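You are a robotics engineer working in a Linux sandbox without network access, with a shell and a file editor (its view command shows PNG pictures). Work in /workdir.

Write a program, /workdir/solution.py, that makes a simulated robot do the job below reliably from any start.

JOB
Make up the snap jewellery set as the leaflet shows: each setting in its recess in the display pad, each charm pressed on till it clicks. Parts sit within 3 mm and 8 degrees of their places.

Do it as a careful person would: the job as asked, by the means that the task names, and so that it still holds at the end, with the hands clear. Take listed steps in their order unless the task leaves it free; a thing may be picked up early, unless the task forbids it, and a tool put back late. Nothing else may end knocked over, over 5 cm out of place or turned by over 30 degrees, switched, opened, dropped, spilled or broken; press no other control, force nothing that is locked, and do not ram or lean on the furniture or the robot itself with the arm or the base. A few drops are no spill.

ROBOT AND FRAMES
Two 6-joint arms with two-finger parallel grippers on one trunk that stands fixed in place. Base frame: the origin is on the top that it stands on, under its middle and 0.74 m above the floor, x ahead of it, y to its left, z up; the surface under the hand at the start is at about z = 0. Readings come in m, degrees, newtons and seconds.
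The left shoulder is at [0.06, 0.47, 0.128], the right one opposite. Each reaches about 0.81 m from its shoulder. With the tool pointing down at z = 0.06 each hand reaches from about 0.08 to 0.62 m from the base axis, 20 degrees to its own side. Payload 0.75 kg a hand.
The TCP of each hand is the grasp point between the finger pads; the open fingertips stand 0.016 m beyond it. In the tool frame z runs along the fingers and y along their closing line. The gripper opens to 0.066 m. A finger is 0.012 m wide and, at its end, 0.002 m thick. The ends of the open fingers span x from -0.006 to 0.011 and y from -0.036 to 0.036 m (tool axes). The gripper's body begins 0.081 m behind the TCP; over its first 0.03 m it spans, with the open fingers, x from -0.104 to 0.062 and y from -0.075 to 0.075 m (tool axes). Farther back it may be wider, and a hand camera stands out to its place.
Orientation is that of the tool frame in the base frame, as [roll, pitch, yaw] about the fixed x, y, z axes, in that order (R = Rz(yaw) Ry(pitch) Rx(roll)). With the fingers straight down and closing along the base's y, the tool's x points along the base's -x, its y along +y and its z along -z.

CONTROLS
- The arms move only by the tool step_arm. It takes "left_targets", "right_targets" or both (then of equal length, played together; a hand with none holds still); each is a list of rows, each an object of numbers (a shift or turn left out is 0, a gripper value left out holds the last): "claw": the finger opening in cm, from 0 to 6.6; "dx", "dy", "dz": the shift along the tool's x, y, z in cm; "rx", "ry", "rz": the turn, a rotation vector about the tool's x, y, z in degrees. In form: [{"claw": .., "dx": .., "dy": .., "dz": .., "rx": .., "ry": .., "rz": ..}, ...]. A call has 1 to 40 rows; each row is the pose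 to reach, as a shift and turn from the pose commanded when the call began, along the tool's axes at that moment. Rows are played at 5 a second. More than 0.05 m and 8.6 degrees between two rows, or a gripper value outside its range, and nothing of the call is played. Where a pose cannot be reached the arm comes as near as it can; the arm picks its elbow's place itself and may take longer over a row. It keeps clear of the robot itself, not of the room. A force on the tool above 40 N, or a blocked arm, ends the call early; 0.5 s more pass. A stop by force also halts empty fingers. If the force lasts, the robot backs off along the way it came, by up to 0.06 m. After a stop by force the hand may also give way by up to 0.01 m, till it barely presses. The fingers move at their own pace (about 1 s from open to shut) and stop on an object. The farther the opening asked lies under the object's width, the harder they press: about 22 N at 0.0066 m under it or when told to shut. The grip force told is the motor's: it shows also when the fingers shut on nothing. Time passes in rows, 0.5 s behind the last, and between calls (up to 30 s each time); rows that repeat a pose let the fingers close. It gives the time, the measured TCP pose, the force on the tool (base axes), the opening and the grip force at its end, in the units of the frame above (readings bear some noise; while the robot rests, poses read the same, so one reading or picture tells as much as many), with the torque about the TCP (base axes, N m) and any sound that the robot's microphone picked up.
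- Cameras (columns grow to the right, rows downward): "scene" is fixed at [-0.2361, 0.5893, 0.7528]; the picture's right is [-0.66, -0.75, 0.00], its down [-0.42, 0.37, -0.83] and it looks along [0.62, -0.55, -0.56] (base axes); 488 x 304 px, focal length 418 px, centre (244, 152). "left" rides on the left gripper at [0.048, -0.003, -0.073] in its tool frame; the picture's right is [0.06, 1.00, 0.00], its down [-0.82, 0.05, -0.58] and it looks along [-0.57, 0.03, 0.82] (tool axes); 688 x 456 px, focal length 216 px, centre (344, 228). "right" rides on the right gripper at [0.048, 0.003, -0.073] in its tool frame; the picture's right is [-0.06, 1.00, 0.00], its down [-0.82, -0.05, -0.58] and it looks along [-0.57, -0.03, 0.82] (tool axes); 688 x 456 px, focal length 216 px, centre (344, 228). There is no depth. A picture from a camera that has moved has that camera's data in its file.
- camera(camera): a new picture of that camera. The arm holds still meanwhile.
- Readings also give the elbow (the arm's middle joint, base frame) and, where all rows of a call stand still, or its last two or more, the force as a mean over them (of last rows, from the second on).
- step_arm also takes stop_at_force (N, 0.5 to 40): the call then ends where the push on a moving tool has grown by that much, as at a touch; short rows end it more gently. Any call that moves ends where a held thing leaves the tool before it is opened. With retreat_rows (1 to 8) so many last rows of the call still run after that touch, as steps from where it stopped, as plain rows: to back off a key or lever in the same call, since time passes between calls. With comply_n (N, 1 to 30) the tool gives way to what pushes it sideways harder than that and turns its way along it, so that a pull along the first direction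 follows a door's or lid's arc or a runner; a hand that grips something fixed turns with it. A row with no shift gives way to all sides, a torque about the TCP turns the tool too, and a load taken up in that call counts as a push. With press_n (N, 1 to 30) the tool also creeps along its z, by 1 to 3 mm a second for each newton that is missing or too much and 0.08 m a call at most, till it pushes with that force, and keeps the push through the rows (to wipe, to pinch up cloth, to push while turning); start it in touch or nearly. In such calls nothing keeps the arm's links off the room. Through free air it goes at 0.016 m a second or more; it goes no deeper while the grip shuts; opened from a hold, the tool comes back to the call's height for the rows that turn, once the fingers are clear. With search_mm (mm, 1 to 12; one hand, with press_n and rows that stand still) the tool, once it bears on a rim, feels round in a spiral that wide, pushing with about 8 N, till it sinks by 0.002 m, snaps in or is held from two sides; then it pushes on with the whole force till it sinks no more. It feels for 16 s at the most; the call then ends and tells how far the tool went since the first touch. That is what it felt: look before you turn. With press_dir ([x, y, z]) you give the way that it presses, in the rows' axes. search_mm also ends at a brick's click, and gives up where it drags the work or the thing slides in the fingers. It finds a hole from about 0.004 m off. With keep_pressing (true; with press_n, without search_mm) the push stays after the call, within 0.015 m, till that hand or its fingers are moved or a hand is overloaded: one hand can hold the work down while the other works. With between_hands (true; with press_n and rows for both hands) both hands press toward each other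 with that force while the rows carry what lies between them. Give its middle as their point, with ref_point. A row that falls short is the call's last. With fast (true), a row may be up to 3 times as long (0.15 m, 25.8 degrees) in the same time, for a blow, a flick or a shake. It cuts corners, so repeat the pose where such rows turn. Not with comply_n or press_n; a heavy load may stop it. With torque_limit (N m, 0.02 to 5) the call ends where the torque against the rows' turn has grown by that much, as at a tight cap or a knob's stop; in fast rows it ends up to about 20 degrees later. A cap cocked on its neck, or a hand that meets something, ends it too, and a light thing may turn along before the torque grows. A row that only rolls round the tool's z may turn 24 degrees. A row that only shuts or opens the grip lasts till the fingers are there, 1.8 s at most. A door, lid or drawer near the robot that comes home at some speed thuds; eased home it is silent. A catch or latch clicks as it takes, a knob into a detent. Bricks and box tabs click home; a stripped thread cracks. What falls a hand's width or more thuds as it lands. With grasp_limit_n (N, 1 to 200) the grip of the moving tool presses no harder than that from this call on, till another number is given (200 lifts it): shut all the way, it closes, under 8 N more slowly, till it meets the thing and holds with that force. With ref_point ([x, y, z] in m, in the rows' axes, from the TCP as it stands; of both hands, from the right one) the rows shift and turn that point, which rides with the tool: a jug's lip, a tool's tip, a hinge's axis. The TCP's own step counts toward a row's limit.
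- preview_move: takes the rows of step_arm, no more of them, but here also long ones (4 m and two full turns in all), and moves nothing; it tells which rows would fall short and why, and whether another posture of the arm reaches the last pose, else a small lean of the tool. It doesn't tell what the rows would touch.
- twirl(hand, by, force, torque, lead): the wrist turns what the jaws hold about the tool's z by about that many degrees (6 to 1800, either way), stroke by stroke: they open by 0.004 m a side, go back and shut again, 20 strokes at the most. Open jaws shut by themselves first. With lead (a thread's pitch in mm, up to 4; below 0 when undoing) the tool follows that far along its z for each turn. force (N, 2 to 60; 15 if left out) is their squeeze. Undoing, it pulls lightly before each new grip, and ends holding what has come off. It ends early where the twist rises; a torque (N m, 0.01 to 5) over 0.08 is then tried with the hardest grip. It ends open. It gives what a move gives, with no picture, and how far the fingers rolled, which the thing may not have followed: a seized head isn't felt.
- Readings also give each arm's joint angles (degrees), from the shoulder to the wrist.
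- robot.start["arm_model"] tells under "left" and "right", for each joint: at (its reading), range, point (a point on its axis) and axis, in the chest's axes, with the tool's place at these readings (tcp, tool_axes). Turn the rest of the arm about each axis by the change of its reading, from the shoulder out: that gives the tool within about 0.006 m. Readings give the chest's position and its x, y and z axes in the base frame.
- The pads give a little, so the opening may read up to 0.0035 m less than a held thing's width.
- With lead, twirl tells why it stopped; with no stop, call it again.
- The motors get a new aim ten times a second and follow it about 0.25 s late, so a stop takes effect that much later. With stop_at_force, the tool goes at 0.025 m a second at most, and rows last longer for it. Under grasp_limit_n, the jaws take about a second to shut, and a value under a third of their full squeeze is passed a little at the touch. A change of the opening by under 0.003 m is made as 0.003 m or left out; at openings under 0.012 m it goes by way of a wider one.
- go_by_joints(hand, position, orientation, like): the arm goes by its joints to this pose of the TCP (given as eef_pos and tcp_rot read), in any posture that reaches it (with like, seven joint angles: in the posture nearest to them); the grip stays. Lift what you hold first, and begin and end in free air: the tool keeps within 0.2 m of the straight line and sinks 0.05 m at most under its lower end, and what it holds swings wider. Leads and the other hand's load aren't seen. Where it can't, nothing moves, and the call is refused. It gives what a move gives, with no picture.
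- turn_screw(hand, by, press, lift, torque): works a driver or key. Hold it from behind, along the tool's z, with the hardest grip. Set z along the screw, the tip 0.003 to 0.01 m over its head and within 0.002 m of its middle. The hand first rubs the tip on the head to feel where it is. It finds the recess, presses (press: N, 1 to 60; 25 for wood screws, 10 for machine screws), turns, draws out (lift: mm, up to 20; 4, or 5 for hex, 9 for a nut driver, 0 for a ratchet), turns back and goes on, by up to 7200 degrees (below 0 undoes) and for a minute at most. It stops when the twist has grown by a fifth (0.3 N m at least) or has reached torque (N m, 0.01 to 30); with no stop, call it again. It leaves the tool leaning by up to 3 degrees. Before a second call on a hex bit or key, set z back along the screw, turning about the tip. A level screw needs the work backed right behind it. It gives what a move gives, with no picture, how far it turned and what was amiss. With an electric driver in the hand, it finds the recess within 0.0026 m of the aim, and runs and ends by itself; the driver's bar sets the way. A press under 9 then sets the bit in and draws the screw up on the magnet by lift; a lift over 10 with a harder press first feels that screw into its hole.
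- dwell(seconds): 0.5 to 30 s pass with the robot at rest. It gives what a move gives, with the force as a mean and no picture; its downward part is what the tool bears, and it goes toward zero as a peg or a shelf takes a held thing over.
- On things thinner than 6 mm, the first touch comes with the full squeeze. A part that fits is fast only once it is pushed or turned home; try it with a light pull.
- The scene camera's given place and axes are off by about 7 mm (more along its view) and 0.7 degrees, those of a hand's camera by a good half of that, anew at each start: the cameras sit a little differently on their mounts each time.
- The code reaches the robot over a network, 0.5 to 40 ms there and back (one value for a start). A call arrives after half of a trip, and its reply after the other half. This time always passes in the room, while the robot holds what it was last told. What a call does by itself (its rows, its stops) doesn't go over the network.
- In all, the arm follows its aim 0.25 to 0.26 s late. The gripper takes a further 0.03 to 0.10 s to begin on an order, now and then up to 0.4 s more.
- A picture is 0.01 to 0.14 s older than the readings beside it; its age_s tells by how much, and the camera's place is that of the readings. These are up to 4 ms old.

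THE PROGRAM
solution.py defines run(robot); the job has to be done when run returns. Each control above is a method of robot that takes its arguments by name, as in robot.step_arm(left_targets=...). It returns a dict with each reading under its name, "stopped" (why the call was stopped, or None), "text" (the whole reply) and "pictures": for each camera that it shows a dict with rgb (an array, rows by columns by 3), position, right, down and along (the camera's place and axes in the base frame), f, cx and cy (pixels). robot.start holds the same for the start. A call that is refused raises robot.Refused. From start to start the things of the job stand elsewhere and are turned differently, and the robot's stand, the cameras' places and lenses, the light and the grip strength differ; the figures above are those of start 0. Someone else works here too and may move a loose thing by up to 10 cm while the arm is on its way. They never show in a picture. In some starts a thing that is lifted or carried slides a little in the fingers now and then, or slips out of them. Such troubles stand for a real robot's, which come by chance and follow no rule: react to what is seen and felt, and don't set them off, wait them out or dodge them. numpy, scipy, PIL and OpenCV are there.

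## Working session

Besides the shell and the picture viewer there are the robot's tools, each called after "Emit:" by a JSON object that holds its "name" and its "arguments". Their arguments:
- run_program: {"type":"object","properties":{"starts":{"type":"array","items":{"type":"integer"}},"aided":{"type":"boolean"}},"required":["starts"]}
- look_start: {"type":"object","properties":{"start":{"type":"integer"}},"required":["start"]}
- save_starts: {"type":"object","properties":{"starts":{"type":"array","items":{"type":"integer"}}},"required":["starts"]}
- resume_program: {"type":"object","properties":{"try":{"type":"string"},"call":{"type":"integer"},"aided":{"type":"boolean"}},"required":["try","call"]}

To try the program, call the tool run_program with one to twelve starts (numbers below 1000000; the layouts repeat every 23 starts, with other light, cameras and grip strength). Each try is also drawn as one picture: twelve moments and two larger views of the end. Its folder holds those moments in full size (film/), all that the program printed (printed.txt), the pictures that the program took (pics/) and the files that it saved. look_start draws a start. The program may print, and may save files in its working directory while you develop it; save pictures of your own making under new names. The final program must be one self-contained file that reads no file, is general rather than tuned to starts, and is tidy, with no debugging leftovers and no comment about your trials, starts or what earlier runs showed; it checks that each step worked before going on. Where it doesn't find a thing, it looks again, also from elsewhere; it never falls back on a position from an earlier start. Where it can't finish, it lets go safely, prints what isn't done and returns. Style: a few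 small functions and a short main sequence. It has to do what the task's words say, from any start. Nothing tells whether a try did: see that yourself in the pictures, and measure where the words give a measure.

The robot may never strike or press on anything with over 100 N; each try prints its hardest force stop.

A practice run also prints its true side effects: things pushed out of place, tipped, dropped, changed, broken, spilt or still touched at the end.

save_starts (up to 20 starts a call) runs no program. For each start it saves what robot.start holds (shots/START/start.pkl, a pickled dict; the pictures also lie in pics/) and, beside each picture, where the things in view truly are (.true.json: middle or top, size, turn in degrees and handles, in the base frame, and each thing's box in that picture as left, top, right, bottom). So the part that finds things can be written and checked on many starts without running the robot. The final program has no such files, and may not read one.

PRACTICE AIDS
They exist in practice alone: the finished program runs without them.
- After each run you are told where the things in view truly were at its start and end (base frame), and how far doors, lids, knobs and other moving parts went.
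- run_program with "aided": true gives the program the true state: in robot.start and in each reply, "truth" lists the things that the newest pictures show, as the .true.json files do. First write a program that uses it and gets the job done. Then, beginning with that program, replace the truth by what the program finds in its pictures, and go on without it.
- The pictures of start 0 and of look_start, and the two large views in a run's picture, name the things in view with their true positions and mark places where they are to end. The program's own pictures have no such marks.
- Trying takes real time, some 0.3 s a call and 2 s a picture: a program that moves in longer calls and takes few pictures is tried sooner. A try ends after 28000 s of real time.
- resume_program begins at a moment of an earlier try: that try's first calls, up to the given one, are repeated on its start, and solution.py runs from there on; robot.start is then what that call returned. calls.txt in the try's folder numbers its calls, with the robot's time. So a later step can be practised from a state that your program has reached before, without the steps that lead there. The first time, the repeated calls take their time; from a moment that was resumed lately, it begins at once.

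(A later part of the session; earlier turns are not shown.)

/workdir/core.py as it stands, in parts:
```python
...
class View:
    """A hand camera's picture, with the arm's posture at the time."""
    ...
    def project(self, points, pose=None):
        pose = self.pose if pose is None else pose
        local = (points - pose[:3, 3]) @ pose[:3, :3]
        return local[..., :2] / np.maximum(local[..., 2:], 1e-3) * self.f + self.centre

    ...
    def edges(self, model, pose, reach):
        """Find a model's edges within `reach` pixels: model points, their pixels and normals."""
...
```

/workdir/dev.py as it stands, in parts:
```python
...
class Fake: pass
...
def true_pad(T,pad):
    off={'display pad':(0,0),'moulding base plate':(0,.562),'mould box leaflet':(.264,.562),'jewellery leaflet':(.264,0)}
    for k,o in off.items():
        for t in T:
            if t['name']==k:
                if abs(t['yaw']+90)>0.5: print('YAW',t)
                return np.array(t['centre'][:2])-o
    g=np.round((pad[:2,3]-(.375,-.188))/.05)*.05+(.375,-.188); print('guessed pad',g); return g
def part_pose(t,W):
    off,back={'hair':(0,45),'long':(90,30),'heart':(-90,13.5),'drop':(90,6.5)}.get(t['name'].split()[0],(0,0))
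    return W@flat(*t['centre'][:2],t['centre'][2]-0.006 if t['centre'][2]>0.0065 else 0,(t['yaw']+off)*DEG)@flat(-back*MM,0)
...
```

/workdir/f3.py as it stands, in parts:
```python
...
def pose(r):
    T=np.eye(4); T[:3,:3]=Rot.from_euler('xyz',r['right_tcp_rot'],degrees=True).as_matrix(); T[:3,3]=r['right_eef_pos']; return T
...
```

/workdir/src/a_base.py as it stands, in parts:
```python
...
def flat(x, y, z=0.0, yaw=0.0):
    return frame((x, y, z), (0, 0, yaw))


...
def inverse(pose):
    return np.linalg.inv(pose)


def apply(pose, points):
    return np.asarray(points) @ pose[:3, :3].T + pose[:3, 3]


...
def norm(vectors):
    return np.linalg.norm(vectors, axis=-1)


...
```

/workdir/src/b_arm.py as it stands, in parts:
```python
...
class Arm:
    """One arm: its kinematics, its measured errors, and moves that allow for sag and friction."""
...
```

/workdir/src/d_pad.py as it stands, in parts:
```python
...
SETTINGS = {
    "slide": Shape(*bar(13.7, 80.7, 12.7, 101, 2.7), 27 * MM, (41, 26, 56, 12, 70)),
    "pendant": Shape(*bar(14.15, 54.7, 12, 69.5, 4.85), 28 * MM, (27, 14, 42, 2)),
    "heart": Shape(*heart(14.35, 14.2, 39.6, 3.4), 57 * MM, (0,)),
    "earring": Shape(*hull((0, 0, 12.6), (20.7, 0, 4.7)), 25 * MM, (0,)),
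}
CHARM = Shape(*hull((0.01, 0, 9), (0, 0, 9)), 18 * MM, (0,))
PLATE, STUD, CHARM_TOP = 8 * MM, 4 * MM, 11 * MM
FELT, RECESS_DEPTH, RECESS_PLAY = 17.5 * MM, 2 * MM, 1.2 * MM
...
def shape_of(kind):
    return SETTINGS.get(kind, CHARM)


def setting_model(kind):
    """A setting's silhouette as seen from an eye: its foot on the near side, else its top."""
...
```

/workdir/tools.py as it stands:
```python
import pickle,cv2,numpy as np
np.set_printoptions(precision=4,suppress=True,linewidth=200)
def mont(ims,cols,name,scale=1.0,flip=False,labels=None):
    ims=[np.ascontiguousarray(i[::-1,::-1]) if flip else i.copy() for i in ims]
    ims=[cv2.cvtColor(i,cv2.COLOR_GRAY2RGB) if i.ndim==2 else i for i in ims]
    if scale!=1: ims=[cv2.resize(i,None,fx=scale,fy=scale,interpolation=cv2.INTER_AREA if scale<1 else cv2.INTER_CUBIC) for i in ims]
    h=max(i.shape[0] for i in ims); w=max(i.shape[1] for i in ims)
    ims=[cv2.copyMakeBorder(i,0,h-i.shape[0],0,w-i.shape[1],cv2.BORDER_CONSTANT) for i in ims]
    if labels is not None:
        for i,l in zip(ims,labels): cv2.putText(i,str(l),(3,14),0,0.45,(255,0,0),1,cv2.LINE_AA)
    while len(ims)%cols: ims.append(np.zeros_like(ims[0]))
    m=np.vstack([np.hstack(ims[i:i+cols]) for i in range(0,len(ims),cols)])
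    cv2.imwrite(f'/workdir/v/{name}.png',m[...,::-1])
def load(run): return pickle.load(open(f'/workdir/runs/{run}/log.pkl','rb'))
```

```bash
cd /workdir && cat src/h_job.py x_phys.py src/dev.py
```

```text
# ---------------------------------------------------------------- moving about

TUCKED = np.array([0, -5, 100, 0, 85, 0]) * DEG
HOVER = 0.06
BENCH_TOP = (frame((0, 0, -1)), (2, 2, 1))
# Looks at the pad that bring out an arm's errors: distance, roll, sideways lean, forward lean.
CALIBRATION = [(0.16, 35, 0, 0), (0.12, 95, 0, 0), (0.12, 0, 0, 22), (0.12, 0, 22, 0),
               (0.1, 0, 0, -13), (0.12, 0, -22, 0), (0.12, -85, 0, 0), (0.07, -25, 0, 0)]


def travel(arm, bench, goal, load=None, claw=None):
    """Go to a posture, rising and drawing in on the way as far as it takes to stay clear."""
    if goal is None:
        raise Mishap("the place is out of reach")
    if not arm.anchored:
        arm.anchor()
    points, boxes = hand_points(max(arm.width, claw or 0)), bench.boxes() + [BENCH_TOP]
    if load is not None:
        points = np.vstack([points, apply(load.held, load.shape.points[::4])])
    ends = clearance([arm.tcp(), arm.tcp(goal)], points, boxes)
    t = np.linspace(0, 1, 21)[1:, None]
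    line = arm.q + (3 * t ** 2 - 2 * t ** 3) * (goal - arm.q)
    bow = np.sqrt(4 * t * (1 - t)) * (TUCKED - line) * (0, 1, 1, 1, 1, 0)
    routes = []
    for share in (0, 0.1, 0.2, 0.35, 0.5, 0.75, 1):
        path = line + share * bow
        routes.append((clearance([arm.tcp(q) for q in path], points, boxes), path))
        if routes[-1][0] > min(0.025, ends - 3 * MM):
            break
    path = max(routes, key=lambda route: route[0])[1]
    arm.move(*path, claw=claw, pace=0.04 if load is None else 0.025)
    if np.abs(arm.q - goal).max() > 3 * DEG:
        arm.aim, arm.anchored = arm.q - arm.softness(arm.q)[0], False
        raise Mishap("the arm fell short")


def back_off(arm, distance=HOVER):
    """Draw the hand back along its fingers, as far as the arm can."""
    for share in (1, 0.6, 0.3):
        goal = arm.solve(arm.tcp() @ frame((0, 0, -distance * share)))
        if goal is not None:
            return arm.move(goal, pace=0.015)


def park(arm, bench):
    travel(arm, bench, TUCKED, claw=OPEN)


def viewpoint(arm, bench, point, distance, roll=0, side=0, lean=0):
    """A posture that shows `point` ahead of the fingers, leant as little as will do; or None."""
    x, y, _ = point - apply(arm.base(), arm.pivots[1])
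    for extra in (0, 8, -8, 16, -16, 24, -24, 32, 40, 48):
        pose = (tool_pose(point, np.arctan2(y, x), (lean + extra) * DEG, side * DEG)
                @ flat(0, 0, 0, roll * DEG) @ frame((-0.03, 0, -distance)))
        if clearance([pose], hand_points(OPEN), bench.boxes() + [BENCH_TOP]) > 0.03:
            q = arm.solve(pose)
            if q is not None:
                return q
    return None


def look_from(arm, bench, postures):
    """Pictures from those of the postures that the arm can take."""
    views = []
    for q in postures:
        if q is not None:
            try:
                travel(arm, bench, q, claw=OPEN)
                views.append(arm.look())
            except Mishap:
                continue
    return views


def sight_pad(view, bench):
    """The pad's pose in this picture, tracked from where it was or searched for; or None."""
    model = pad_model(bench.empty)
    pose, count, share = refine([view], model, bench.pad, [0.03] * 3 + [0.1] * 3, (14, 9, 6, 4, 2))
    if share < 0.6:
        pose, count, share = find_pad(view, model, bench.pad)
    return pose if share > 0.6 and count > 120 else None


def calibrate(arm, bench, distance_added=0.0):
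    """Measure the arm's errors from looks at the pad."""
    sightings = []
    for distance, roll, side, lean in [(0.24, 0, 0, 0)] + CALIBRATION:
        q = viewpoint(arm, bench, bench.pad[:3, 3], distance + distance_added, roll, side, lean)
        for view in look_from(arm, bench, [q]):
            pose = sight_pad(view, bench)
            if pose is not None:
                sightings.append((view, view.edges(pad_model(bench.empty), pose, 2)))
                miss = fit_errors(arm, sightings, bench.pad)
    arm.calibrated = len(sightings) >= 5 and miss < 0.6
    print("calib", arm.side, len(sightings), round(miss, 2))
    return arm.calibrated


def survey(arm, bench, points, roll=0):
    postures = [viewpoint(arm, bench, point, 0.22, roll, lean=-8) for point in points]
    views = look_from(arm, bench, postures)
    if views:
        bench.scan(views)


# ---------------------------------------------------------------- picking up and putting down

def grip_pose(thing, along, heading, lean):
    """The tool's pose in a part's frame, with the fingertips just clear of what it lies on."""
    height = (3.5 if thing.shape is CHARM else 2.5) * MM + 5 * MM * abs(np.sin(lean))
    return tool_pose((along, 0, height), heading, lean) @ frame(-PADS)


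def opening(thing):
    return min(OPEN, thing.shape.width + 14 * MM)


def room_at(arm, pose, width, boxes):
    """The clearance for coming down to a tool pose, up to 12 mm; -1 if it is out of reach."""
    hover = pose @ frame((0, 0, -HOVER))
    room = min(clearance([pose, raised(pose, 0.015)], hand_points(width), boxes),
               clearance([hover], hand_points(OPEN), boxes), 12 * MM)
    low = clearance([pose], hand_points(width)[18:hand_points(0).shape[0] // 2], [BENCH_TOP])
    if room < 0 or low < 8 * MM or arm.solve(pose) is None or arm.solve(hover) is None:
        return -1
    return room


def plan_grip(arms, bench, thing):
    """The best arm and grip for a part: upright, roomy, and by the right arm where possible."""
    round_part = thing.shape is CHARM
    headings = np.arange(0, 2 * np.pi, 15 * DEG if round_part else np.pi)
    options = [(abs(lean) + 3 * rank + 20 * (arm.side == "left"), arm, along, heading, lean)
               for arm in arms for rank, along in enumerate(thing.shape.grips)
               for heading in headings for lean in (0, 7, -7, 14, -14, 22, -22, 30, -30, 38, -38)]
    boxes, best = bench.boxes(but=[thing]), (np.inf,)
    for cost, arm, along, heading, lean in sorted(options, key=lambda option: option[0]):
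        if cost > best[0]:
            break
        grip = grip_pose(thing, along * MM, heading, lean * DEG)
        pose = thing.pose @ grip
        room = room_at(arm, pose, opening(thing), boxes)
        if room > 0:
            cost += 3 * (12 - room / MM) + 0.5 * abs(arm.solve(pose)[5])
            best = min(best, (cost, arm, grip, lean), key=lambda option: option[0])
    if len(best) == 1:
        raise Mishap("no way to grip it")
    return best[1:]


def sight(view, thing, pose, spread=ON_BENCH):
    """A part's exact pose in a close picture, given roughly; None if it is not there."""
    if thing.shape is CHARM:
        return locate_charm(view, thing.kind, pose, 7 * MM)
    pose, count, share = refine([view], setting_model(thing.kind), pose, spread, (6, 4, 3, 2))
    print("   sight", thing.kind, count, round(share, 2))
    return pose if share > 0.45 and count > 8 else None


def pick_up(arm, bench, thing, grip):
    """Take a loose part off the bench and note how it sits in the hand."""
    travel(arm, bench, arm.solve(thing.pose @ grip @ frame((0, 0, -HOVER))), claw=OPEN)
    pose = sight(arm.look(), thing, thing.pose)
    if pose is None:
        raise Mishap("it is no longer there")
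    thing.pose = pose
    arm.line_up(pose @ grip, 0.016, 1.2 * MM, claw=opening(thing))
    arm.lower((pose @ grip)[:3, 3])
    arm.grip(0)
    if not -4 * MM < arm.width - thing.shape.width < 2 * MM:
        raise Mishap("the fingers did not close on it")
    view = arm.look()
    held = inverse(view.tcp) @ pose
    held[1, 3] = 0
    pose = sight(view, thing, level(view.tcp @ held, pose[2, 3]))
    if pose is None:
        raise Mishap("it does not show between the fingers")
    thing.held = inverse(view.tcp) @ pose
    bench.loose.remove(thing)
    back_off(arm)


def check_hold(view, thing):
    """See whether the part has shifted in the fingers."""
    pose = sight(view, thing, view.tcp @ thing.held, (3 * MM, 0.3 * MM, 0.4 * MM, 0.005, 0.05, 0.005))
    if pose is None or view.width < thing.shape.width - 4 * MM:
        raise Mishap("it slipped in the fingers")
    thing.held = inverse(view.tcp) @ pose


def let_go(arm, thing):
    arm.grip(thing.shape.width + 9 * MM)
    back_off(arm)


def staging_place(arm, right, bench, thing):
    """A free place near by where this arm can leave the part for an upright grip of the right."""
    spots = apply(bench.floor, table_grid((-0.22, -0.32), (0.14, 0.27), 0.02, 0).reshape(-1, 3))
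    boxes = bench.boxes()
    reach = norm((spots - apply(right.base(), right.pivots[1]))[:, :2])
    spots = spots[(reach > 0.25) & (reach < 0.54) & (distances(spots, boxes) > 0.025)]
    spots = spots[np.argsort(norm(spots - thing.pose[:3, 3]))]
    along = thing.shape.grips[0] * MM
    for gap in (0.02, 0.008):
        for spot in spots:
            for turn in (0, 30, -30, 60, -60, 90, -90):
                pose = flat(*spot, yaw_of(thing.pose) + turn * DEG) @ flat(-along, 0)
                if (distances(apply(pose, thing.shape.points), boxes).min() > gap
                        and room_at(arm, pose @ inverse(thing.held), opening(thing), boxes) > gap / 2
                        and any(room_at(right, pose @ grip_pose(thing, along, heading, 0),
                                        opening(thing), boxes) > gap / 2 for heading in (0, np.pi))):
                    return pose
    raise Mishap("no free place to put it down")


def put_down(arm, bench, thing, pose):
    """Leave the held part on the bench."""
    travel(arm, bench, arm.solve(pose @ inverse(thing.held) @ frame((0, 0, -HOVER))), thing)
    check_hold(arm.look(), thing)
    goal = pose @ inverse(thing.held)
    arm.line_up(goal, 0.016, 2 * MM)
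    arm.lower(goal[:3, 3], push=1 * MM)
    thing.pose = level(arm.tcp() @ thing.held, 0)
    bench.loose.append(thing)
    let_go(arm, thing)


def fetch(arms, bench, kind):
    """Get a part of this kind into the right hand, by way of a better place if it lies badly."""
    right = arms[0]
    for _ in range(3):
        things = [thing for thing in bench.loose if thing.kind == kind]
        if not things:
            raise Mishap("it was not found")
        thing = min(things, key=lambda t: norm((t.pose - bench.pad)[:2, 3]))
        arm, grip, lean = plan_grip(arms, bench, thing)
        print(kind, arm.side, lean, thing.pose[:2, 3].round(3))
        if arm is not right:
            park(right, bench)
            if not arm.calibrated and not calibrate(arm, bench, 0.05):
                raise Mishap("the left camera did not find the pad")
        pick_up(arm, bench, thing, grip)
        if arm is right and abs(lean) < 15:
            return thing
        put_down(arm, bench, thing, staging_place(arm, right, bench, thing))
        if arm is not right:
            park(arm, bench)
    raise Mishap("it could not be brought within reach")


# ---------------------------------------------------------------- the assembly

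def track_pad(view, bench):
    """Bring the pad's place, and that of what is mounted on it, up to date."""
    pose, count, share = refine([view], pad_model(bench.empty), bench.pad,
                                (3 * MM, 3 * MM, 1e-5, 1e-5, 1e-5, 0.02), (6, 3, 2))
    print("   pad", count, round(share, 2), ((pose - bench.pad)[:2, 3] / MM).round(1))
    if share < 0.4 or count < 40:
        raise Mishap("the pad is not where it was")
    for thing in bench.mounted:
        thing.pose = pose @ inverse(bench.pad) @ thing.pose
    bench.pad = pose


def seat_setting(arm, bench, thing, recess):
    """Lay the held setting into its recess and see that it lies there."""
    def seat():
        return bench.pad @ raised(recess[1], -RECESS_DEPTH)
    travel(arm, bench, arm.solve(raised(seat() @ inverse(thing.held), 0.045)), thing)
    view = arm.look()
    track_pad(view, bench)
    check_hold(view, thing)
    goal = seat() @ inverse(thing.held)
    arm.line_up(goal, 8 * MM, 0.45 * MM)
    arm.lower(goal[:3, 3], push=2 * MM)
    print("   down", ((arm.tcp() - goal)[:3, 3] / MM).round(1))
    thing.pose = seat()
    let_go(arm, thing)
    bench.empty = [other for other in bench.empty if other is not recess]
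    bench.mounted.append(thing)
    bench.wanted[thing.kind] -= 1
    view, = look_from(arm, bench, [viewpoint(arm, bench, thing.rim().mean(0), 0.08)])
    track_pad(view, bench)
    pose = sight(view, thing, seat())
    if pose is not None:
        off = inverse(seat()) @ pose
        print("   seated", (off[:3, 3] / MM).round(1), round(yaw_of(off) / DEG, 1))
        thing.pose = pose


def set_up(robot):
    """Clear the left arm away, find the pad, measure the right arm against it, find the parts."""
    arms = right, left = Arm(robot, "right"), Arm(robot, "left")
    bench = Bench(flat(0.33, -0.2, FELT), arms)
    if left.tcp()[1, 3] < 0.3:
        park(left, bench)
    view, = look_from(right, bench, [viewpoint(right, bench, bench.pad[:3, 3], 0.26, 45)])
    pose = sight_pad(view, bench)
    pad = flat(pose[0, 3], pose[1, 3], FELT, 0 if abs(yaw_of(pose)) < 7 * DEG else yaw_of(pose))
    fit_errors(right, [(view, view.edges(pad_model(LEAFLET), pose, 2))], pad)
    calibrate(right, Bench(pad, arms))
    bench = Bench(pad, arms)
    survey(right, bench, apply(bench.floor, [(x, y, 0) for x, y in SURVEY]))
    return arms, bench


def say(arm,tag,r,point):
    print('   ',tag,((arm.tcp()[:3,3]-point)*1000).round(1),'F',r['right_contact_force'],r['right_grip_force'],r['stopped'] or '',[l for l in r['text'].split('\n') if not l.startswith(('left','right','chest','clock'))] or '')
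    return 'click' in r['text']
def run(robot):
    arms,bench=set_up(robot); R=arms[0]; robot.note('calib',(R.errors,bench.pad))
    print([(t.kind,round(float(t.score),2)) for t in bench.loose])
    for rec in LEAFLET[1:3]:
        seat_setting(R,bench,fetch(arms,bench,rec[0]),rec)
    k=0
    for rec,setting in zip(LEAFLET[1:3],bench.mounted[:]):
        for colour,x,y in rec[2]:
            t=fetch(arms,bench,colour); off=[(0,0),(1,0),(0,1.5),(-1.5,0),(2.5,0),(0,-2.5)][k]; k+=1
            heading=0
            t.held=t.held@flat(0,0,0,yaw_of(inverse(t.held))+np.pi)
            def goal(): return level(setting.pose@flat(x*MM,y*MM),FELT-RECESS_DEPTH+PLATE)@flat(0,0,0,heading-yaw_of(setting.pose))@inverse(t.held)
            travel(R,bench,R.solve(raised(goal(),0.04)@frame((-0.025,0,0))),t); v=R.look(); track_pad(v,bench); h0=t.held; check_hold(v,t)
            p=sight(v,setting,setting.pose,(MM,MM,1e-5,1e-5,1e-5,.02)); print('   held',((t.held-h0)[:3,3]/MM).round(1),(t.held[:3,3]/MM).round(1),'set',None if p is None else ((p-setting.pose)[:2,3]/MM).round(1))
            if p is not None: setting.pose=p
            G=goal(); P=G[:3,3].copy(); G[:2,3]+=np.array(off)*MM
            R.line_up(G,9*MM,0.45*MM); r=R.lower(G[:3,3],2*MM); c=say(R,'down',r,P)
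            if R.tcp()[2,3]-P[2]>2*MM and k>4:
                r=robot.step_arm(right_targets=[{}]*3,press_n=12,search_mm=4); R.read(r); R.anchored=False; c=say(R,'search',r,P)
            for i in range(5):
                if c: break
                c=say(R,'push',R.press(4*MM),P)
            R.look(); t.pose=goal()@t.held; bench.mounted.append(t); bench.wanted[colour]-=1
            R.grip(0.027); back_off(R,0.025)
            if not R.anchored: R.anchor()
            if not c:
                R.grip(0); G=tool_pose(t.pose[:3,3]+(0,0,CHARM_TOP),0)@frame(-PADS); R.line_up(G,8*MM,1*MM); c=say(R,'top',R.lower(G[:3,3],2*MM),G[:3,3])
                for i in range(7):
                    if c: break
                    r=R.press(4*MM); c=say(R,'push',r,G[:3,3])
                    if r['right_contact_force'][2]>31: break
                R.grip(0)
            back_off(R,0.04)
    look_from(R,bench,[viewpoint(R,bench,bench.pad[:3,3],0.12)])


# ---- dev wrapper
import pickle, traceback, time
class Logged:
    def __init__(s, robot):
        s.r=robot; s.start=robot.start; s.Refused=robot.Refused; s.log=[('start',None,robot.start)]
    def __getattr__(s,name):
        f=getattr(s.r,name)
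        def g(**k):
            r=f(**k); s.log.append((name,k,r)); return r
        return g
    def note(s,tag,data): s.log.append(('note',tag,data))
_look=Arm.look
def _logged_look(self):
    import sys
    v=_look(self); f=sys._getframe(1); tag=f.f_code.co_name
    if tag=='look_from': tag=f.f_back.f_code.co_name
    self.robot.note(tag,(v.q,v.width,self.errors.copy())); return v
Arm.look=_logged_look
_run=run
def run(robot):
    R=Logged(robot); t=time.time()
    try: _run(R)
    except Exception: print(traceback.format_exc()[-700:])
    print('real',round(time.time()-t),'cpu',round(time.process_time()),'calls',len(R.log))
    pickle.dump(R.log,open('log.pkl','wb'))
```

Emit:
{"name": "run_program", "arguments": {"starts": [0,23,46], "aided": true}}

```text
start 0: the program ran to its end; ended at 323 s after 213 calls; force stops 0; side effects: sj charm8 is still touched; picture: runs/011_start0/film.png
truly, at the start (base frame, m): hair slide middle [0.479, 0.023, 0.006], turned -94.0 degrees; long pendant middle [0.382, 0.059, 0.006], turned -93.0 degrees; heart brooch middle [0.308, -0.022, 0.006], turned -88.0 degrees; drop earring middle [0.237, 0.069, 0.006], turned -23.0 degrees; drop earring middle [0.296, 0.052, 0.006], turned 165.0 degrees; pink snap charm middle [0.207, -0.259, 0.006], turned -89.0 degrees; white snap charm middle [0.096, -0.333, 0.006], turned 21.0 degrees; blue snap charm middle [0.412, -0.377, 0.006], turned 175.0 degrees; pink snap charm middle [0.564, -0.446, 0.006], turned -162.0 degrees; green snap charm middle [0.496, -0.373, 0.006], turned 27.0 degrees; white snap charm middle [0.195, -0.537, 0.006], turned 66.0 degrees; pink snap charm middle [0.25, -0.049, 0.006], turned 146.0 degrees; blue snap charm middle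 [0.222, -0.429, 0.006], turned 148.0 degrees; green snap charm middle [0.184, -0.165, 0.006], turned -11.0 degrees; white snap charm middle [0.355, -0.543, 0.006], turned -116.0 degrees; yellow snap charm middle [0.313, -0.487, 0.006], turned -149.0 degrees
truly, at the end (base frame, m): hair slide middle [0.479, 0.023, 0.006], turned -94.0 degrees; long pendant middle [0.353, -0.189, 0.021], turned -90.0 degrees; heart brooch middle [0.413, -0.117, 0.023], turned -89.0 degrees; drop earring middle [0.237, 0.069, 0.006], turned -23.0 degrees; drop earring middle [0.296, 0.052, 0.006], turned 165.0 degrees; pink snap charm middle [0.375, -0.19, 0.029], turned -150.0 degrees; white snap charm middle [0.349, -0.189, 0.029], turned -51.0 degrees; blue snap charm middle [0.412, -0.377, 0.006], turned 175.0 degrees; white snap charm middle [0.195, -0.537, 0.006], turned 66.0 degrees; pink snap charm middle [0.25, -0.049, 0.006], turned 146.0 degrees; blue snap charm middle [0.222, -0.429, 0.006], turned 148.0 degrees; green snap charm middle [0.346, -0.19, 0.069], turned -85.0 degrees; yellow snap charm middle [0.252, -0.384, 0.006], turned -77.0 degrees; display pad middle [0.375, -0.188, 0.009], turned -90.0 degrees; moulding base plate middle [0.375, 0.374, 0.033], turned -90.0 degrees; jewellery set leaflet middle [0.642, -0.198, 0.133], turned -89.0 degrees
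d 158 0.62 [-0.5  0.1]
   sight heart 27 0.5
   down [0.3 0.  3.6]
   pad 133 0.92 [-0.  -0.2]
   sight heart 29 0.44
pink right 0 [ 0.207 -0.263]
   pad 153 0.78 [0.6 0.2]
   sight pendant 37 0.69
   held [-0.6 -0.3 -0. ] [ 0.9 -0.1 20. ] set [0.2 0.1]
    down [1.2 0.7 0.8] F [-0.6, -1.1, 4.8] 22.0  
    push [1.3 0.7 0.6] F [-0.9, -1.9, 9.0] 21.7  
    push [1.5 0.8 0.6] F [-1.3, 0.2, 13.7] 22.7  
    push [ 1.4  0.3 -0.3] F [0.0, -0.3, 15.1] 22.3  ['heard: snap']
    push [ 1.3  0.2 -0.4] F [0.0, 0.1, 19.3] 22.0  
    push [ 1.3  0.5 -1.9] F [1.6, 0.8, 19.2] 22.4  
    top [ 0.1 -0.  -0.7] F [-0.5, -0.5, 4.1] 17.2  
    push [ 0.1 -0.1 -0.8] F [0.0, -0.1, 9.5] 16.8  
    push [ 0.1 -0.1 -0.8] F [0.1, -0.4, 12.2] 17.0  
    push [ 0.1 -0.1 -0.9] F [0.3, 0.3, 15.9] 16.9  
    push [ 0.1 -0.2 -0.9] F [0.0, 0.1, 19.2] 17.7  
    push [ 0.1 -0.2 -1. ] F [1.6, 0.5, 24.2] 17.0  
    push [ 0.1 -0.2 -1. ] F [0.4, -1.2, 26.9] 17.4  
    push [ 0.  -0.3 -1. ] F [0.4, 1.1, 29.0] 17.3  
white right -14 [ 0.097 -0.339]
   pad 221 0.86 [-0.1  0.1]
   sight pendant 53 0.71
   held [-0.1 -0.1 -0. ] [ 2.7 -0.2 20.4] set [ 0.9 -0.1]
    down [2.6 0.5 3.9] F [0.1, -0.2, 8.9] 22.3  
    push [3.2 0.5 3.1] F [-0.1, -0.9, 11.4] 22.0  
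    push [3.6 0.6 2.3] F [1.4, -1.1, 16.1] 22.1  
    push [3.7 0.5 2. ] F [0.9, 0.0, 19.3] 21.7  
    push [3.6 0.4 1.8] F [1.5, 0.0, 23.4] 21.7  
    push [ 3.6 -0.1  1.8] F [0.9, 0.6, 27.3] 22.0  
    top [0.5 0.5 0.2] F [0.0, -1.2, 3.8] 17.4  
    push [ 0.5  0.4 -0. ] F [-0.4, -1.4, 8.6] 17.6  
    push [ 0.6  0.6 -0.3] F [0.0, 0.5, 14.5] 17.3  
    push [ 0.6  0.2 -0.9] F [1.4, -0.4, 15.6] 17.1  ['heard: snap']
    push [ 0.6  0.1 -0.9] F [0.8, 0.7, 20.1] 17.6  
    push [ 0.6  0.1 -1. ] F [1.5, 0.8, 25.6] 17.1  
    push [ 0.6  0.  -1. ] F [0.4, -0.7, 27.2] 17.6  
    push [ 0.5  0.  -1.1] F [0.9, 1.0, 32.2] 17.6  
green right 0 [ 0.184 -0.169]
   pad 225 0.78 [ 0.3 -0.4]
Traceback (most recent call last):
  File "solution.py", line 1100, in run
    try: _run(R)
         ~~~~^^^
  File "solution.py", line 1055, in run
    travel(R,bench,R.solve(raised(goal(),0.04)@frame((-0.025,0,0))),t); v=R.look(); track_pad(v,bench); h0=t.held; check_hold(v,t)
                                                                                                                   ~~~~~~~~~~^^^^^
  File "solution.py", line 920, in check_hold
    raise Mishap("it slipped in the fingers")
<run_path>.Mishap: it slipped in the fingers

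real 511 cpu 41 calls 265

start 23: the program ran to its end; ended at 166 s after 103 calls; force stops 0; side effects: sj brooch is still touched; picture: runs/011_start23/film.png
truly, at the start (base frame, m): hair slide middle [0.479, 0.023, 0.006], turned -94.0 degrees; long pendant middle [0.382, 0.059, 0.006], turned -93.0 degrees; heart brooch middle [0.308, -0.022, 0.006], turned -88.0 degrees; drop earring middle [0.237, 0.069, 0.006], turned -23.0 degrees; drop earring middle [0.296, 0.052, 0.006], turned 165.0 degrees; pink snap charm middle [0.207, -0.259, 0.006], turned -89.0 degrees; white snap charm middle [0.096, -0.333, 0.006], turned 21.0 degrees; blue snap charm middle [0.412, -0.377, 0.006], turned 175.0 degrees; pink snap charm middle [0.564, -0.446, 0.006], turned -162.0 degrees; green snap charm middle [0.496, -0.373, 0.006], turned 27.0 degrees; white snap charm middle [0.195, -0.537, 0.006], turned 66.0 degrees; pink snap charm middle [0.25, -0.049, 0.006], turned 146.0 degrees; blue snap charm middle [0.222, -0.429, 0.006], turned 148.0 degrees; green snap charm middle [0.184, -0.165, 0.006], turned -11.0 degrees; white snap charm middle [0.355, -0.543, 0.006], turned -116.0 degrees; yellow snap charm middle [0.313, -0.487, 0.006], turned -149.0 degrees
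truly, at the end (base frame, m): hair slide middle [0.479, 0.023, 0.006], turned -94.0 degrees; long pendant middle [0.353, -0.189, 0.021], turned -90.0 degrees; heart brooch middle [0.413, -0.118, 0.06], turned -89.0 degrees; drop earring middle [0.237, 0.069, 0.006], turned -23.0 degrees; drop earring middle [0.296, 0.052, 0.006], turned 165.0 degrees; pink snap charm middle [0.207, -0.259, 0.006], turned -89.0 degrees; white snap charm middle [0.096, -0.333, 0.006], turned 21.0 degrees; blue snap charm middle [0.412, -0.377, 0.006], turned 175.0 degrees; green snap charm middle [0.496, -0.373, 0.006], turned 27.0 degrees; pink snap charm middle [0.25, -0.049, 0.006], turned 146.0 degrees; blue snap charm middle [0.222, -0.429, 0.006], turned 148.0 degrees; green snap charm middle [0.184, -0.165, 0.006], turned -11.0 degrees; white snap charm middle [0.355, -0.543, 0.006], turned -116.0 degrees; yellow snap charm middle [0.313, -0.487, 0.006], turned -149.0 degrees; yellow snap charm middle [0.252, -0.384, 0.006], turned -77.0 degrees; display pad middle [0.375, -0.188, 0.009], turned -90.0 degrees
calib right 9 0.18
[('slide', 0.94), ('pendant', 0.91), ('heart', 0.83), ('earring', 0.91), ('earring', 0.86), ('pink', 0.48), ('pink', 0.4), ('pink', 0.39), ('white', 0.53), ('white', 0.47), ('white', 0.39), ('blue', 0.4), ('blue', 0.34), ('green', 0.43), ('green', 0.35), ('yellow', 0.6), ('yellow', 0.39)]
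pendant left -7 [0.352 0.055]
calib left 7 0.17
   sight pendant 61 0.76
   sight pendant 49 0.79
   sight pendant 39 0.62
pendant right 0 [0.17  0.007]
   sight pendant 68 0.85
   sight pendant 46 0.75
   pad 244 0.63 [ 0.2 -0. ]
   sight pendant 45 0.74
   down [0.  0.2 0.1]
   pad 365 0.91 [ 0.  -0.2]
   sight pendant 66 0.82
   seated [-0.1  0.4  0. ] -0.0
heart right 0 [ 0.322 -0.028]
   sight heart 37 0.56
   sight heart 35 0.66
   pad 160 0.62 [-0.3  0.1]
   sight heart 17 0.32
Traceback (most recent call last):
  File "solution.py", line 1100, in run
    try: _run(R)
         ~~~~^^^
  File "solution.py", line 1047, in run
    seat_setting(R,bench,fetch(arms,bench,rec[0]),rec)
    ~~~~~~~~~~~~^^^^^^^^^^^^^^^^^^^^^^^^^^^^^^^^^^^^^^
  File "solution.py", line 1005, in seat_setting
    check_hold(view, thing)
    ~~~~~~~~~~^^^^^^^^^^^^^
  File "solution.py", line 920, in check_hold
    raise Mishap("it slipped in the fingers")
<run_path>.Mishap: it slipped in the fingers

real 257 cpu 36 calls 143

start 46: the program ran to its end; ended at 159 s after 99 calls; force stops 0; side effects: sj brooch is still touched; picture: runs/011_start46/film.png
truly, at the start (base frame, m): hair slide middle [0.479, 0.023, 0.006], turned -94.0 degrees; long pendant middle [0.382, 0.059, 0.006], turned -93.0 degrees; heart brooch middle [0.308, -0.022, 0.006], turned -88.0 degrees; drop earring middle [0.237, 0.069, 0.006], turned -23.0 degrees; drop earring middle [0.296, 0.052, 0.006], turned 165.0 degrees; pink snap charm middle [0.207, -0.259, 0.006], turned -89.0 degrees; white snap charm middle [0.096, -0.333, 0.006], turned 21.0 degrees; blue snap charm middle [0.412, -0.377, 0.006], turned 175.0 degrees; pink snap charm middle [0.564, -0.446, 0.006], turned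 -162.0 degrees; green snap charm middle [0.496, -0.373, 0.006], turned 27.0 degrees; white snap charm middle [0.195, -0.537, 0.006], turned 66.0 degrees; pink snap charm middle [0.25, -0.049, 0.006], turned 146.0 degrees; blue snap charm middle [0.222, -0.429, 0.006], turned 148.0 degrees; green snap charm middle [0.184, -0.165, 0.006], turned -11.0 degrees; white snap charm middle [0.355, -0.543, 0.006], turned -116.0 degrees; yellow snap charm middle [0.313, -0.487, 0.006], turned -149.0 degrees
truly, at the end (base frame, m): hair slide middle [0.479, 0.023, 0.006], turned -94.0 degrees; long pendant middle [0.353, -0.19, 0.021], turned -90.0 degrees; heart brooch middle [0.307, -0.024, 0.006], turned -88.0 degrees; drop earring middle [0.237, 0.069, 0.006], turned -23.0 degrees; drop earring middle [0.296, 0.052, 0.006], turned 165.0 degrees; pink snap charm middle [0.207, -0.259, 0.006], turned -89.0 degrees; white snap charm middle [0.096, -0.333, 0.006], turned 21.0 degrees; blue snap charm middle [0.412, -0.377, 0.006], turned 175.0 degrees; green snap charm middle [0.496, -0.373, 0.006], turned 27.0 degrees; white snap charm middle [0.195, -0.537, 0.006], turned 66.0 degrees; pink snap charm middle [0.25, -0.049, 0.006], turned 146.0 degrees; green snap charm middle [0.184, -0.165, 0.006], turned -11.0 degrees; white snap charm middle [0.355, -0.543, 0.006], turned -116.0 degrees; yellow snap charm middle [0.313, -0.487, 0.006], turned -149.0 degrees; display pad middle [0.375, -0.188, 0.009], turned -90.0 degrees; short wall middle [0.32, 0.159, 0.024], turned -90.0 degrees
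calib right 9 0.19
[('slide', 0.94), ('pendant', 0.89), ('heart', 0.83), ('earring', 0.9), ('earring', 0.83), ('pink', 0.44), ('pink', 0.36), ('pink', 0.32), ('white', 0.28), ('white', 0.26), ('white', 0.23), ('blue', 0.31), ('blue', 0.26), ('green', 0.36), ('green', 0.23), ('yellow', 0.44), ('yellow', 0.25)]
pendant left -7 [0.363 0.052]
calib left 6 0.15
   sight pendant 63 0.79
   sight pendant 38 0.61
   sight pendant 45 0.73
pendant right 0 [0.18  0.006]
   sight pendant 59 0.74
   sight pendant 35 0.57
   pad 244 0.63 [ 0.2 -0.2]
   sight pendant 42 0.68
   down [-0.  -0.2  0.4]
   pad 364 0.86 [-0.2 -0. ]
   sight pendant 36 0.45
heart right 0 [ 0.333 -0.029]
   sight heart 43 0.65
   sight heart 23 0.42
Traceback (most recent call last):
  File "solution.py", line 1100, in run
    try: _run(R)
         ~~~~^^^
  File "solution.py", line 1047, in run
    seat_setting(R,bench,fetch(arms,bench,rec[0]),rec)
                         ~~~~~^^^^^^^^^^^^^^^^^^^
  File "solution.py", line 975, in fetch
    pick_up(arm, bench, thing, grip)
    ~~~~~~~^^^^^^^^^^^^^^^^^^^^^^^^^
  File "solution.py", line 910, in pick_up
    raise Mishap("it does not show between the fingers")
<run_path>.Mishap: it does not show between the fingers

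real 244 cpu 37 calls 137
```

```bash
cd /workdir && head -40 runs/011_start0/printed.txt; cat dev.py tools.py; ls runs/011_start0 runs/011_start0/pics | head -80
```

```text
calib right 9 0.16
[('slide', 0.93), ('pendant', 0.9), ('heart', 0.82), ('earring', 0.89), ('earring', 0.83), ('pink', 0.48), ('pink', 0.4), ('pink', 0.34), ('white', 0.5), ('white', 0.46), ('white', 0.44), ('blue', 0.39), ('blue', 0.37), ('green', 0.37), ('green', 0.34), ('yellow', 0.54), ('yellow', 0.47)]
pendant left -7 [0.35  0.055]
calib left 7 0.19
   sight pendant 60 0.75
   sight pendant 33 0.52
   sight pendant 38 0.59
pendant right 0 [0.168 0.011]
   sight pendant 65 0.81
   sight pendant 30 0.48
   pad 251 0.64 [-0.1 -0.1]
   sight pendant 36 0.58
   down [ 0.6 -0.1  2. ]
   pad 346 0.88 [ 0.2 -0. ]
   sight pendant 65 0.81
   seated [-0.6  0.   0. ] -0.0
heart right 0 [ 0.321 -0.026]
   sight heart 34 0.52
   sight heart 29 0.55
   pad 158 0.62 [-0.5  0.1]
   sight heart 27 0.5
   down [0.3 0.  3.6]
   pad 133 0.92 [-0.  -0.2]
   sight heart 29 0.44
pink right 0 [ 0.207 -0.263]
   pad 153 0.78 [0.6 0.2]
   sight pendant 37 0.69
   held [-0.6 -0.3 -0. ] [ 0.9 -0.1 20. ] set [0.2 0.1]
    down [1.2 0.7 0.8] F [-0.6, -1.1, 4.8] 22.0  
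    push [1.3 0.7 0.6] F [-0.9, -1.9, 9.0] 21.7  
    push [1.5 0.8 0.6] F [-1.3, 0.2, 13.7] 22.7  
    push [ 1.4  0.3 -0.3] F [0.0, -0.3, 15.1] 22.3  ['heard: snap']
    push [ 1.3  0.2 -0.4] F [0.0, 0.1, 19.3] 22.0  
    push [ 1.3  0.5 -1.9] F [1.6, 0.8, 19.2] 22.4  
    top [ 0.1 -0.  -0.7] F [-0.5, -0.5, 4.1] 17.2  
    push [ 0.1 -0.1 -0.8] F [0.0, -0.1, 9.5] 16.8  
    push [ 0.1 -0.1 -0.8] F [0.1, -0.4, 12.2] 17.0  
    push [ 0.1 -0.1 -0.9] F [0.3, 0.3, 15.9] 16.9  
    push [ 0.1 -0.2 -0.9] F [0.0, 0.1, 19.2] 17.7  
    push [ 0.1 -0.2 -1. ] F [1.6, 0.5, 24.2] 17.0  
from tools import *
from core import *
import core,time
class Fake: pass
def replay(run,side='right'):
    """calibrated views of a logged survey run"""
    L=load(run); r=Fake(); r.start=L[0][2]; A=Arm(r,side)
    A.errors,pad=[l[2] for l in L if l[1]=='calib'][0]
    V=[];truth={}
    for i,(n,k,x) in enumerate(L):
        if n!='note':
            for t in x.get('truth',[]): truth[(t['name'],tuple(t['centre']))]=t
        if n=='camera':
            A.q,A.width=L[i+1][2]; v=View(A,x['pictures'][side]); v.tag=L[i+1][1]; V.append(v)
    W=pad@inverse(flat(*true_pad(truth.values(),pad),FELT,0))
    return A,pad,V,list(truth.values()),W
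def mosaic(V,grid):
    s=0;ws=1e-9
    for v in V:
        d=grid-v.pose[:3,3]; w=v.sees(grid)*(-d[...,2]/norm(d))**6/norm(d)**2
        s=s+w[...,None]*sample(v.rgb,v.project(grid)); ws=ws+w
    return (s/ws[...,None]).astype(np.uint8)

def true_pad(T,pad):
    off={'display pad':(0,0),'moulding base plate':(0,.562),'mould box leaflet':(.264,.562),'jewellery leaflet':(.264,0)}
    for k,o in off.items():
        for t in T:
            if t['name']==k:
                if abs(t['yaw']+90)>0.5: print('YAW',t)
                return np.array(t['centre'][:2])-o
    g=np.round((pad[:2,3]-(.375,-.188))/.05)*.05+(.375,-.188); print('guessed pad',g); return g
def part_pose(t,W):
    off,back={'hair':(0,45),'long':(90,30),'heart':(-90,13.5),'drop':(90,6.5)}.get(t['name'].split()[0],(0,0))
    return W@flat(*t['centre'][:2],t['centre'][2]-0.006 if t['centre'][2]>0.0065 else 0,(t['yaw']+off)*DEG)@flat(-back*MM,0)
KIND={'hair slide':'slide','long pendant':'pendant','heart brooch':'heart','drop earring':'earring'}
def patch(v,P,lo,hi,step,z,im=None):
    return sample(v.rgb if im is None else im,v.project(apply(P,table_grid(lo,hi,step,z))))
def replay005(run):
    import json
    L=load(run); r=Fake(); r.start=L[0][2]; A=Arm(r,'right'); V=[]; model=pad_model(LEAFLET); S=[]; pad=flat(.375,-.188,FELT)
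    for i,l in enumerate(L[1:]):
        A.read(l[2]); p=l[3]['pictures']['right']; A.q=A.unchain(camera_pose(p)@inverse(A.mount),A.q); v=View(A,p); v.tag='x'; V.append(v)
        if i==0 or 7<=i<28:
            P,n,sh=find_pad(v,model,pad) if i==0 else refine([v],model,pad,[0.03]*3+[0.1]*3,(14,9,6,4,2))
            if sh>.7: S.append((v,v.edges(model,P,2))); fit_errors(A,S,pad)
    for v in V: v.place()
    return A,pad,V[7:],json.load(open(f'shots/{run[9:]}/pics/000_scene.true.json'))['things'],np.eye(4)
import pickle,cv2,numpy as np
np.set_printoptions(precision=4,suppress=True,linewidth=200)
def mont(ims,cols,name,scale=1.0,flip=False,labels=None):
    ims=[np.ascontiguousarray(i[::-1,::-1]) if flip else i.copy() for i in ims]
    ims=[cv2.cvtColor(i,cv2.COLOR_GRAY2RGB) if i.ndim==2 else i for i in ims]
    if scale!=1: ims=[cv2.resize(i,None,fx=scale,fy=scale,interpolation=cv2.INTER_AREA if scale<1 else cv2.INTER_CUBIC) for i in ims]
    h=max(i.shape[0] for i in ims); w=max(i.shape[1] for i in ims)
    ims=[cv2.copyMakeBorder(i,0,h-i.shape[0],0,w-i.shape[1],cv2.BORDER_CONSTANT) for i in ims]
    if labels is not None:
        for i,l in zip(ims,labels): cv2.putText(i,str(l),(3,14),0,0.45,(255,0,0),1,cv2.LINE_AA)
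    while len(ims)%cols: ims.append(np.zeros_like(ims[0]))
    m=np.vstack([np.hstack(ims[i:i+cols]) for i in range(0,len(ims),cols)])
    cv2.imwrite(f'/workdir/v/{name}.png',m[...,::-1])
def load(run): return pickle.load(open(f'/workdir/runs/{run}/log.pkl','rb'))
runs/011_start0:
calls.txt
film
film.png
log.pkl
pics
printed.txt
solution.py

runs/011_start0/pics:
000_left.json
000_left.png
000_right.json
000_right.png
000_scene.json
000_scene.png
003_right.json
003_right.png
006_right.json
006_right.png
008_right.json
008_right.png
011_right.json
011_right.png
013_right.json
013_right.png
016_right.json
016_right.png
018_right.json
018_right.png
021_right.json
021_right.png
023_right.json
023_right.png
026_right.json
026_right.png
028_right.json
028_right.png
031_right.json
031_right.png
033_right.json
033_right.png
035_right.json
035_right.png
038_right.json
038_right.png
040_right.json
040_right.png
042_right.json
042_right.png
045_right.json
045_right.png
047_right.json
047_right.png
049_right.json
049_right.png
052_right.json
052_right.png
058_left.json
058_left.png
060_left.json
060_left.png
062_left.json
062_left.png
065_left.json
065_left.png
067_left.json
067_left.png
070_left.json
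070_left.png
072_left.json
072_left.png
075_left.json
075_left.png
081_left.json
081_left.png
084_left.json
084_left.png
094_right.json
094_right.png
```

View /workdir/runs/011_start0/film.png

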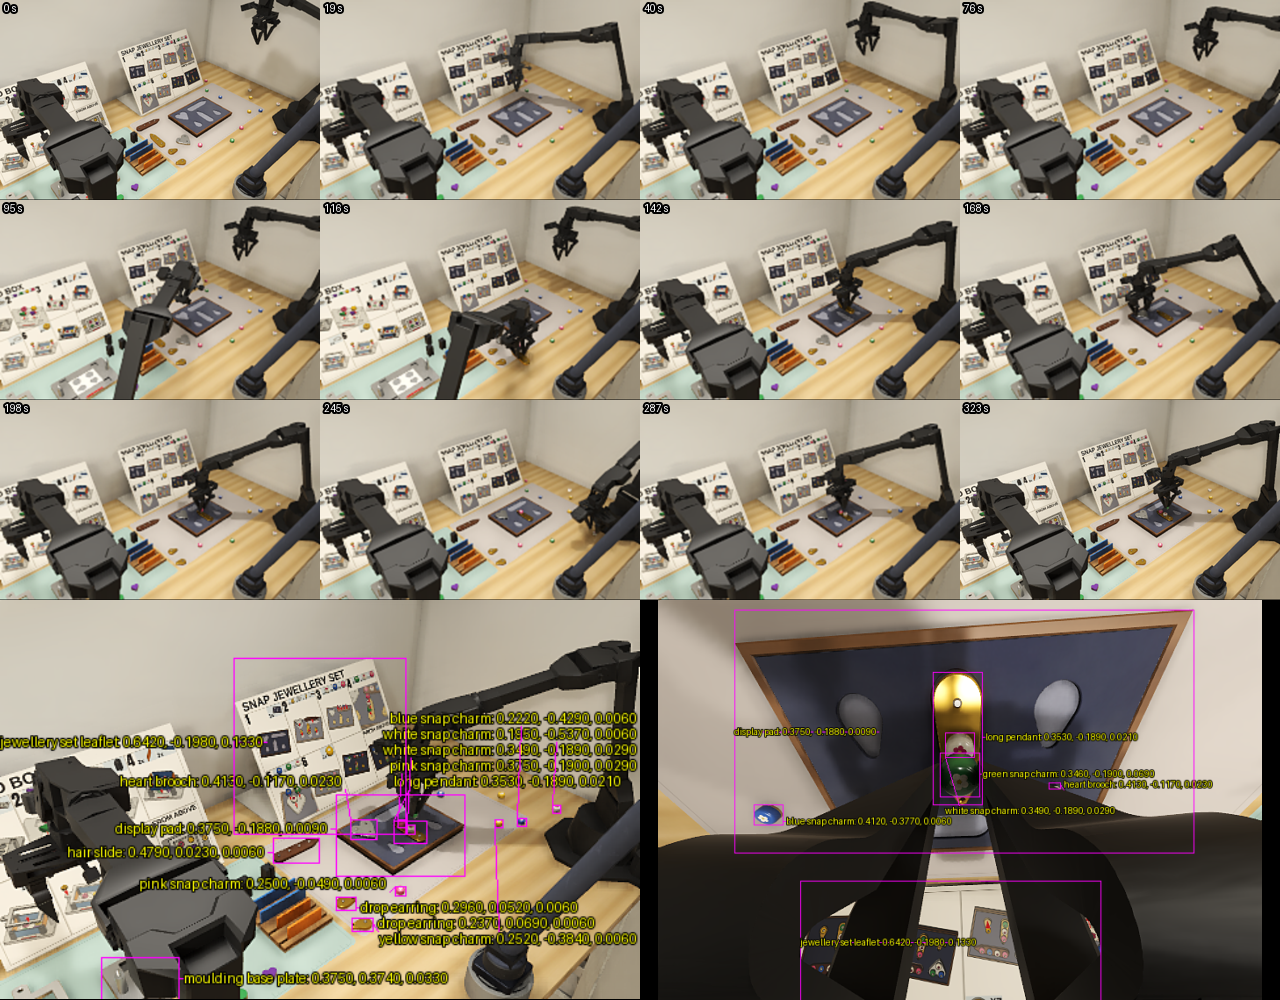

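```bash
cd /workdir && cat >> dev.py <<'EOF'
def views(run):
    """all views of a logged run (3-tuple notes), with the truth shown in each"""
    L=load(run); r=Fake(); r.start=L[0][2]; V=[]; call=0
    for i,(n,k,x) in enumerate(L):
        if n not in('note','start'): call+=1
        if n=='camera':
            A=Arm(r,k['camera']); A.q,A.width,A.errors=L[i+1][2]; v=View(A,x['pictures'][k['camera']]); v.tag=L[i+1][1]; v.truth=x.get('truth',[]); v.call=call; V.append(v)
    pad=[l[2] for l in L if l[1]=='calib'][0][1]
    T=[t for v in V for t in v.truth]
    W=pad@inverse(flat(*true_pad(T,pad),FELT,0)) if T else None
    return V,pad,W
def overlay(v,P,kind,size=60,scale=5,gamma=0.7,found=True):
    c=v.project(apply(P,shape_of(kind).points).mean(0)).round().astype(int)
    im=cv2.getRectSubPix(v.rgb,(2*size+1,2*size+1),tuple(map(float,c)))
    im=cv2.resize((255*(im/255)**gamma).astype(np.uint8),None,fx=scale,fy=scale,interpolation=cv2.INTER_CUBIC)
    def dot(p,col):
        for q in p: cv2.circle(im,tuple(((q-c+size+0.5)*scale-0.5).round().astype(int)),1,col,-1)
    if kind in SETTINGS:
        m=setting_model(kind); pts=m(apply(inverse(P),v.pose[:3,3]))[0]; dot(v.project(apply(P,pts)),(255,0,0))
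        if found: dot(v.edges(m,P,3)[1],(0,255,0))
    else:
        dot(v.project(apply(P,CHARM.points*0.5+(0,0,CHARM_TOP))),(255,0,0)); dot(v.project(apply(P,CHARM.points+(0,0,0.005))),(0,255,0))
    return im
EOF
cat > t8.py <<'EOF'
from dev import *
ims=[];lab=[]
for run in ('011_start0','011_start23','011_start46'):
    V,pad,W=views(run)
    for v in V:
        if v.tag in('calibrate','survey','set_up'): continue
        for t in v.truth:
            if t['name']=='heart brooch':
                P=part_pose(t,W)
                if norm((P-v.tcp)[:2,3])<0.05 and len(ims)<9 and v.tag!='run':
                    ims.append(overlay(v,P,'heart',100,2)); lab.append(f"{run[4:]} {v.call} {v.tag} {t['centre']}")
mont(ims,3,'a',labels=lab)
EOF
python t8.py
```

```text
(no output)
```

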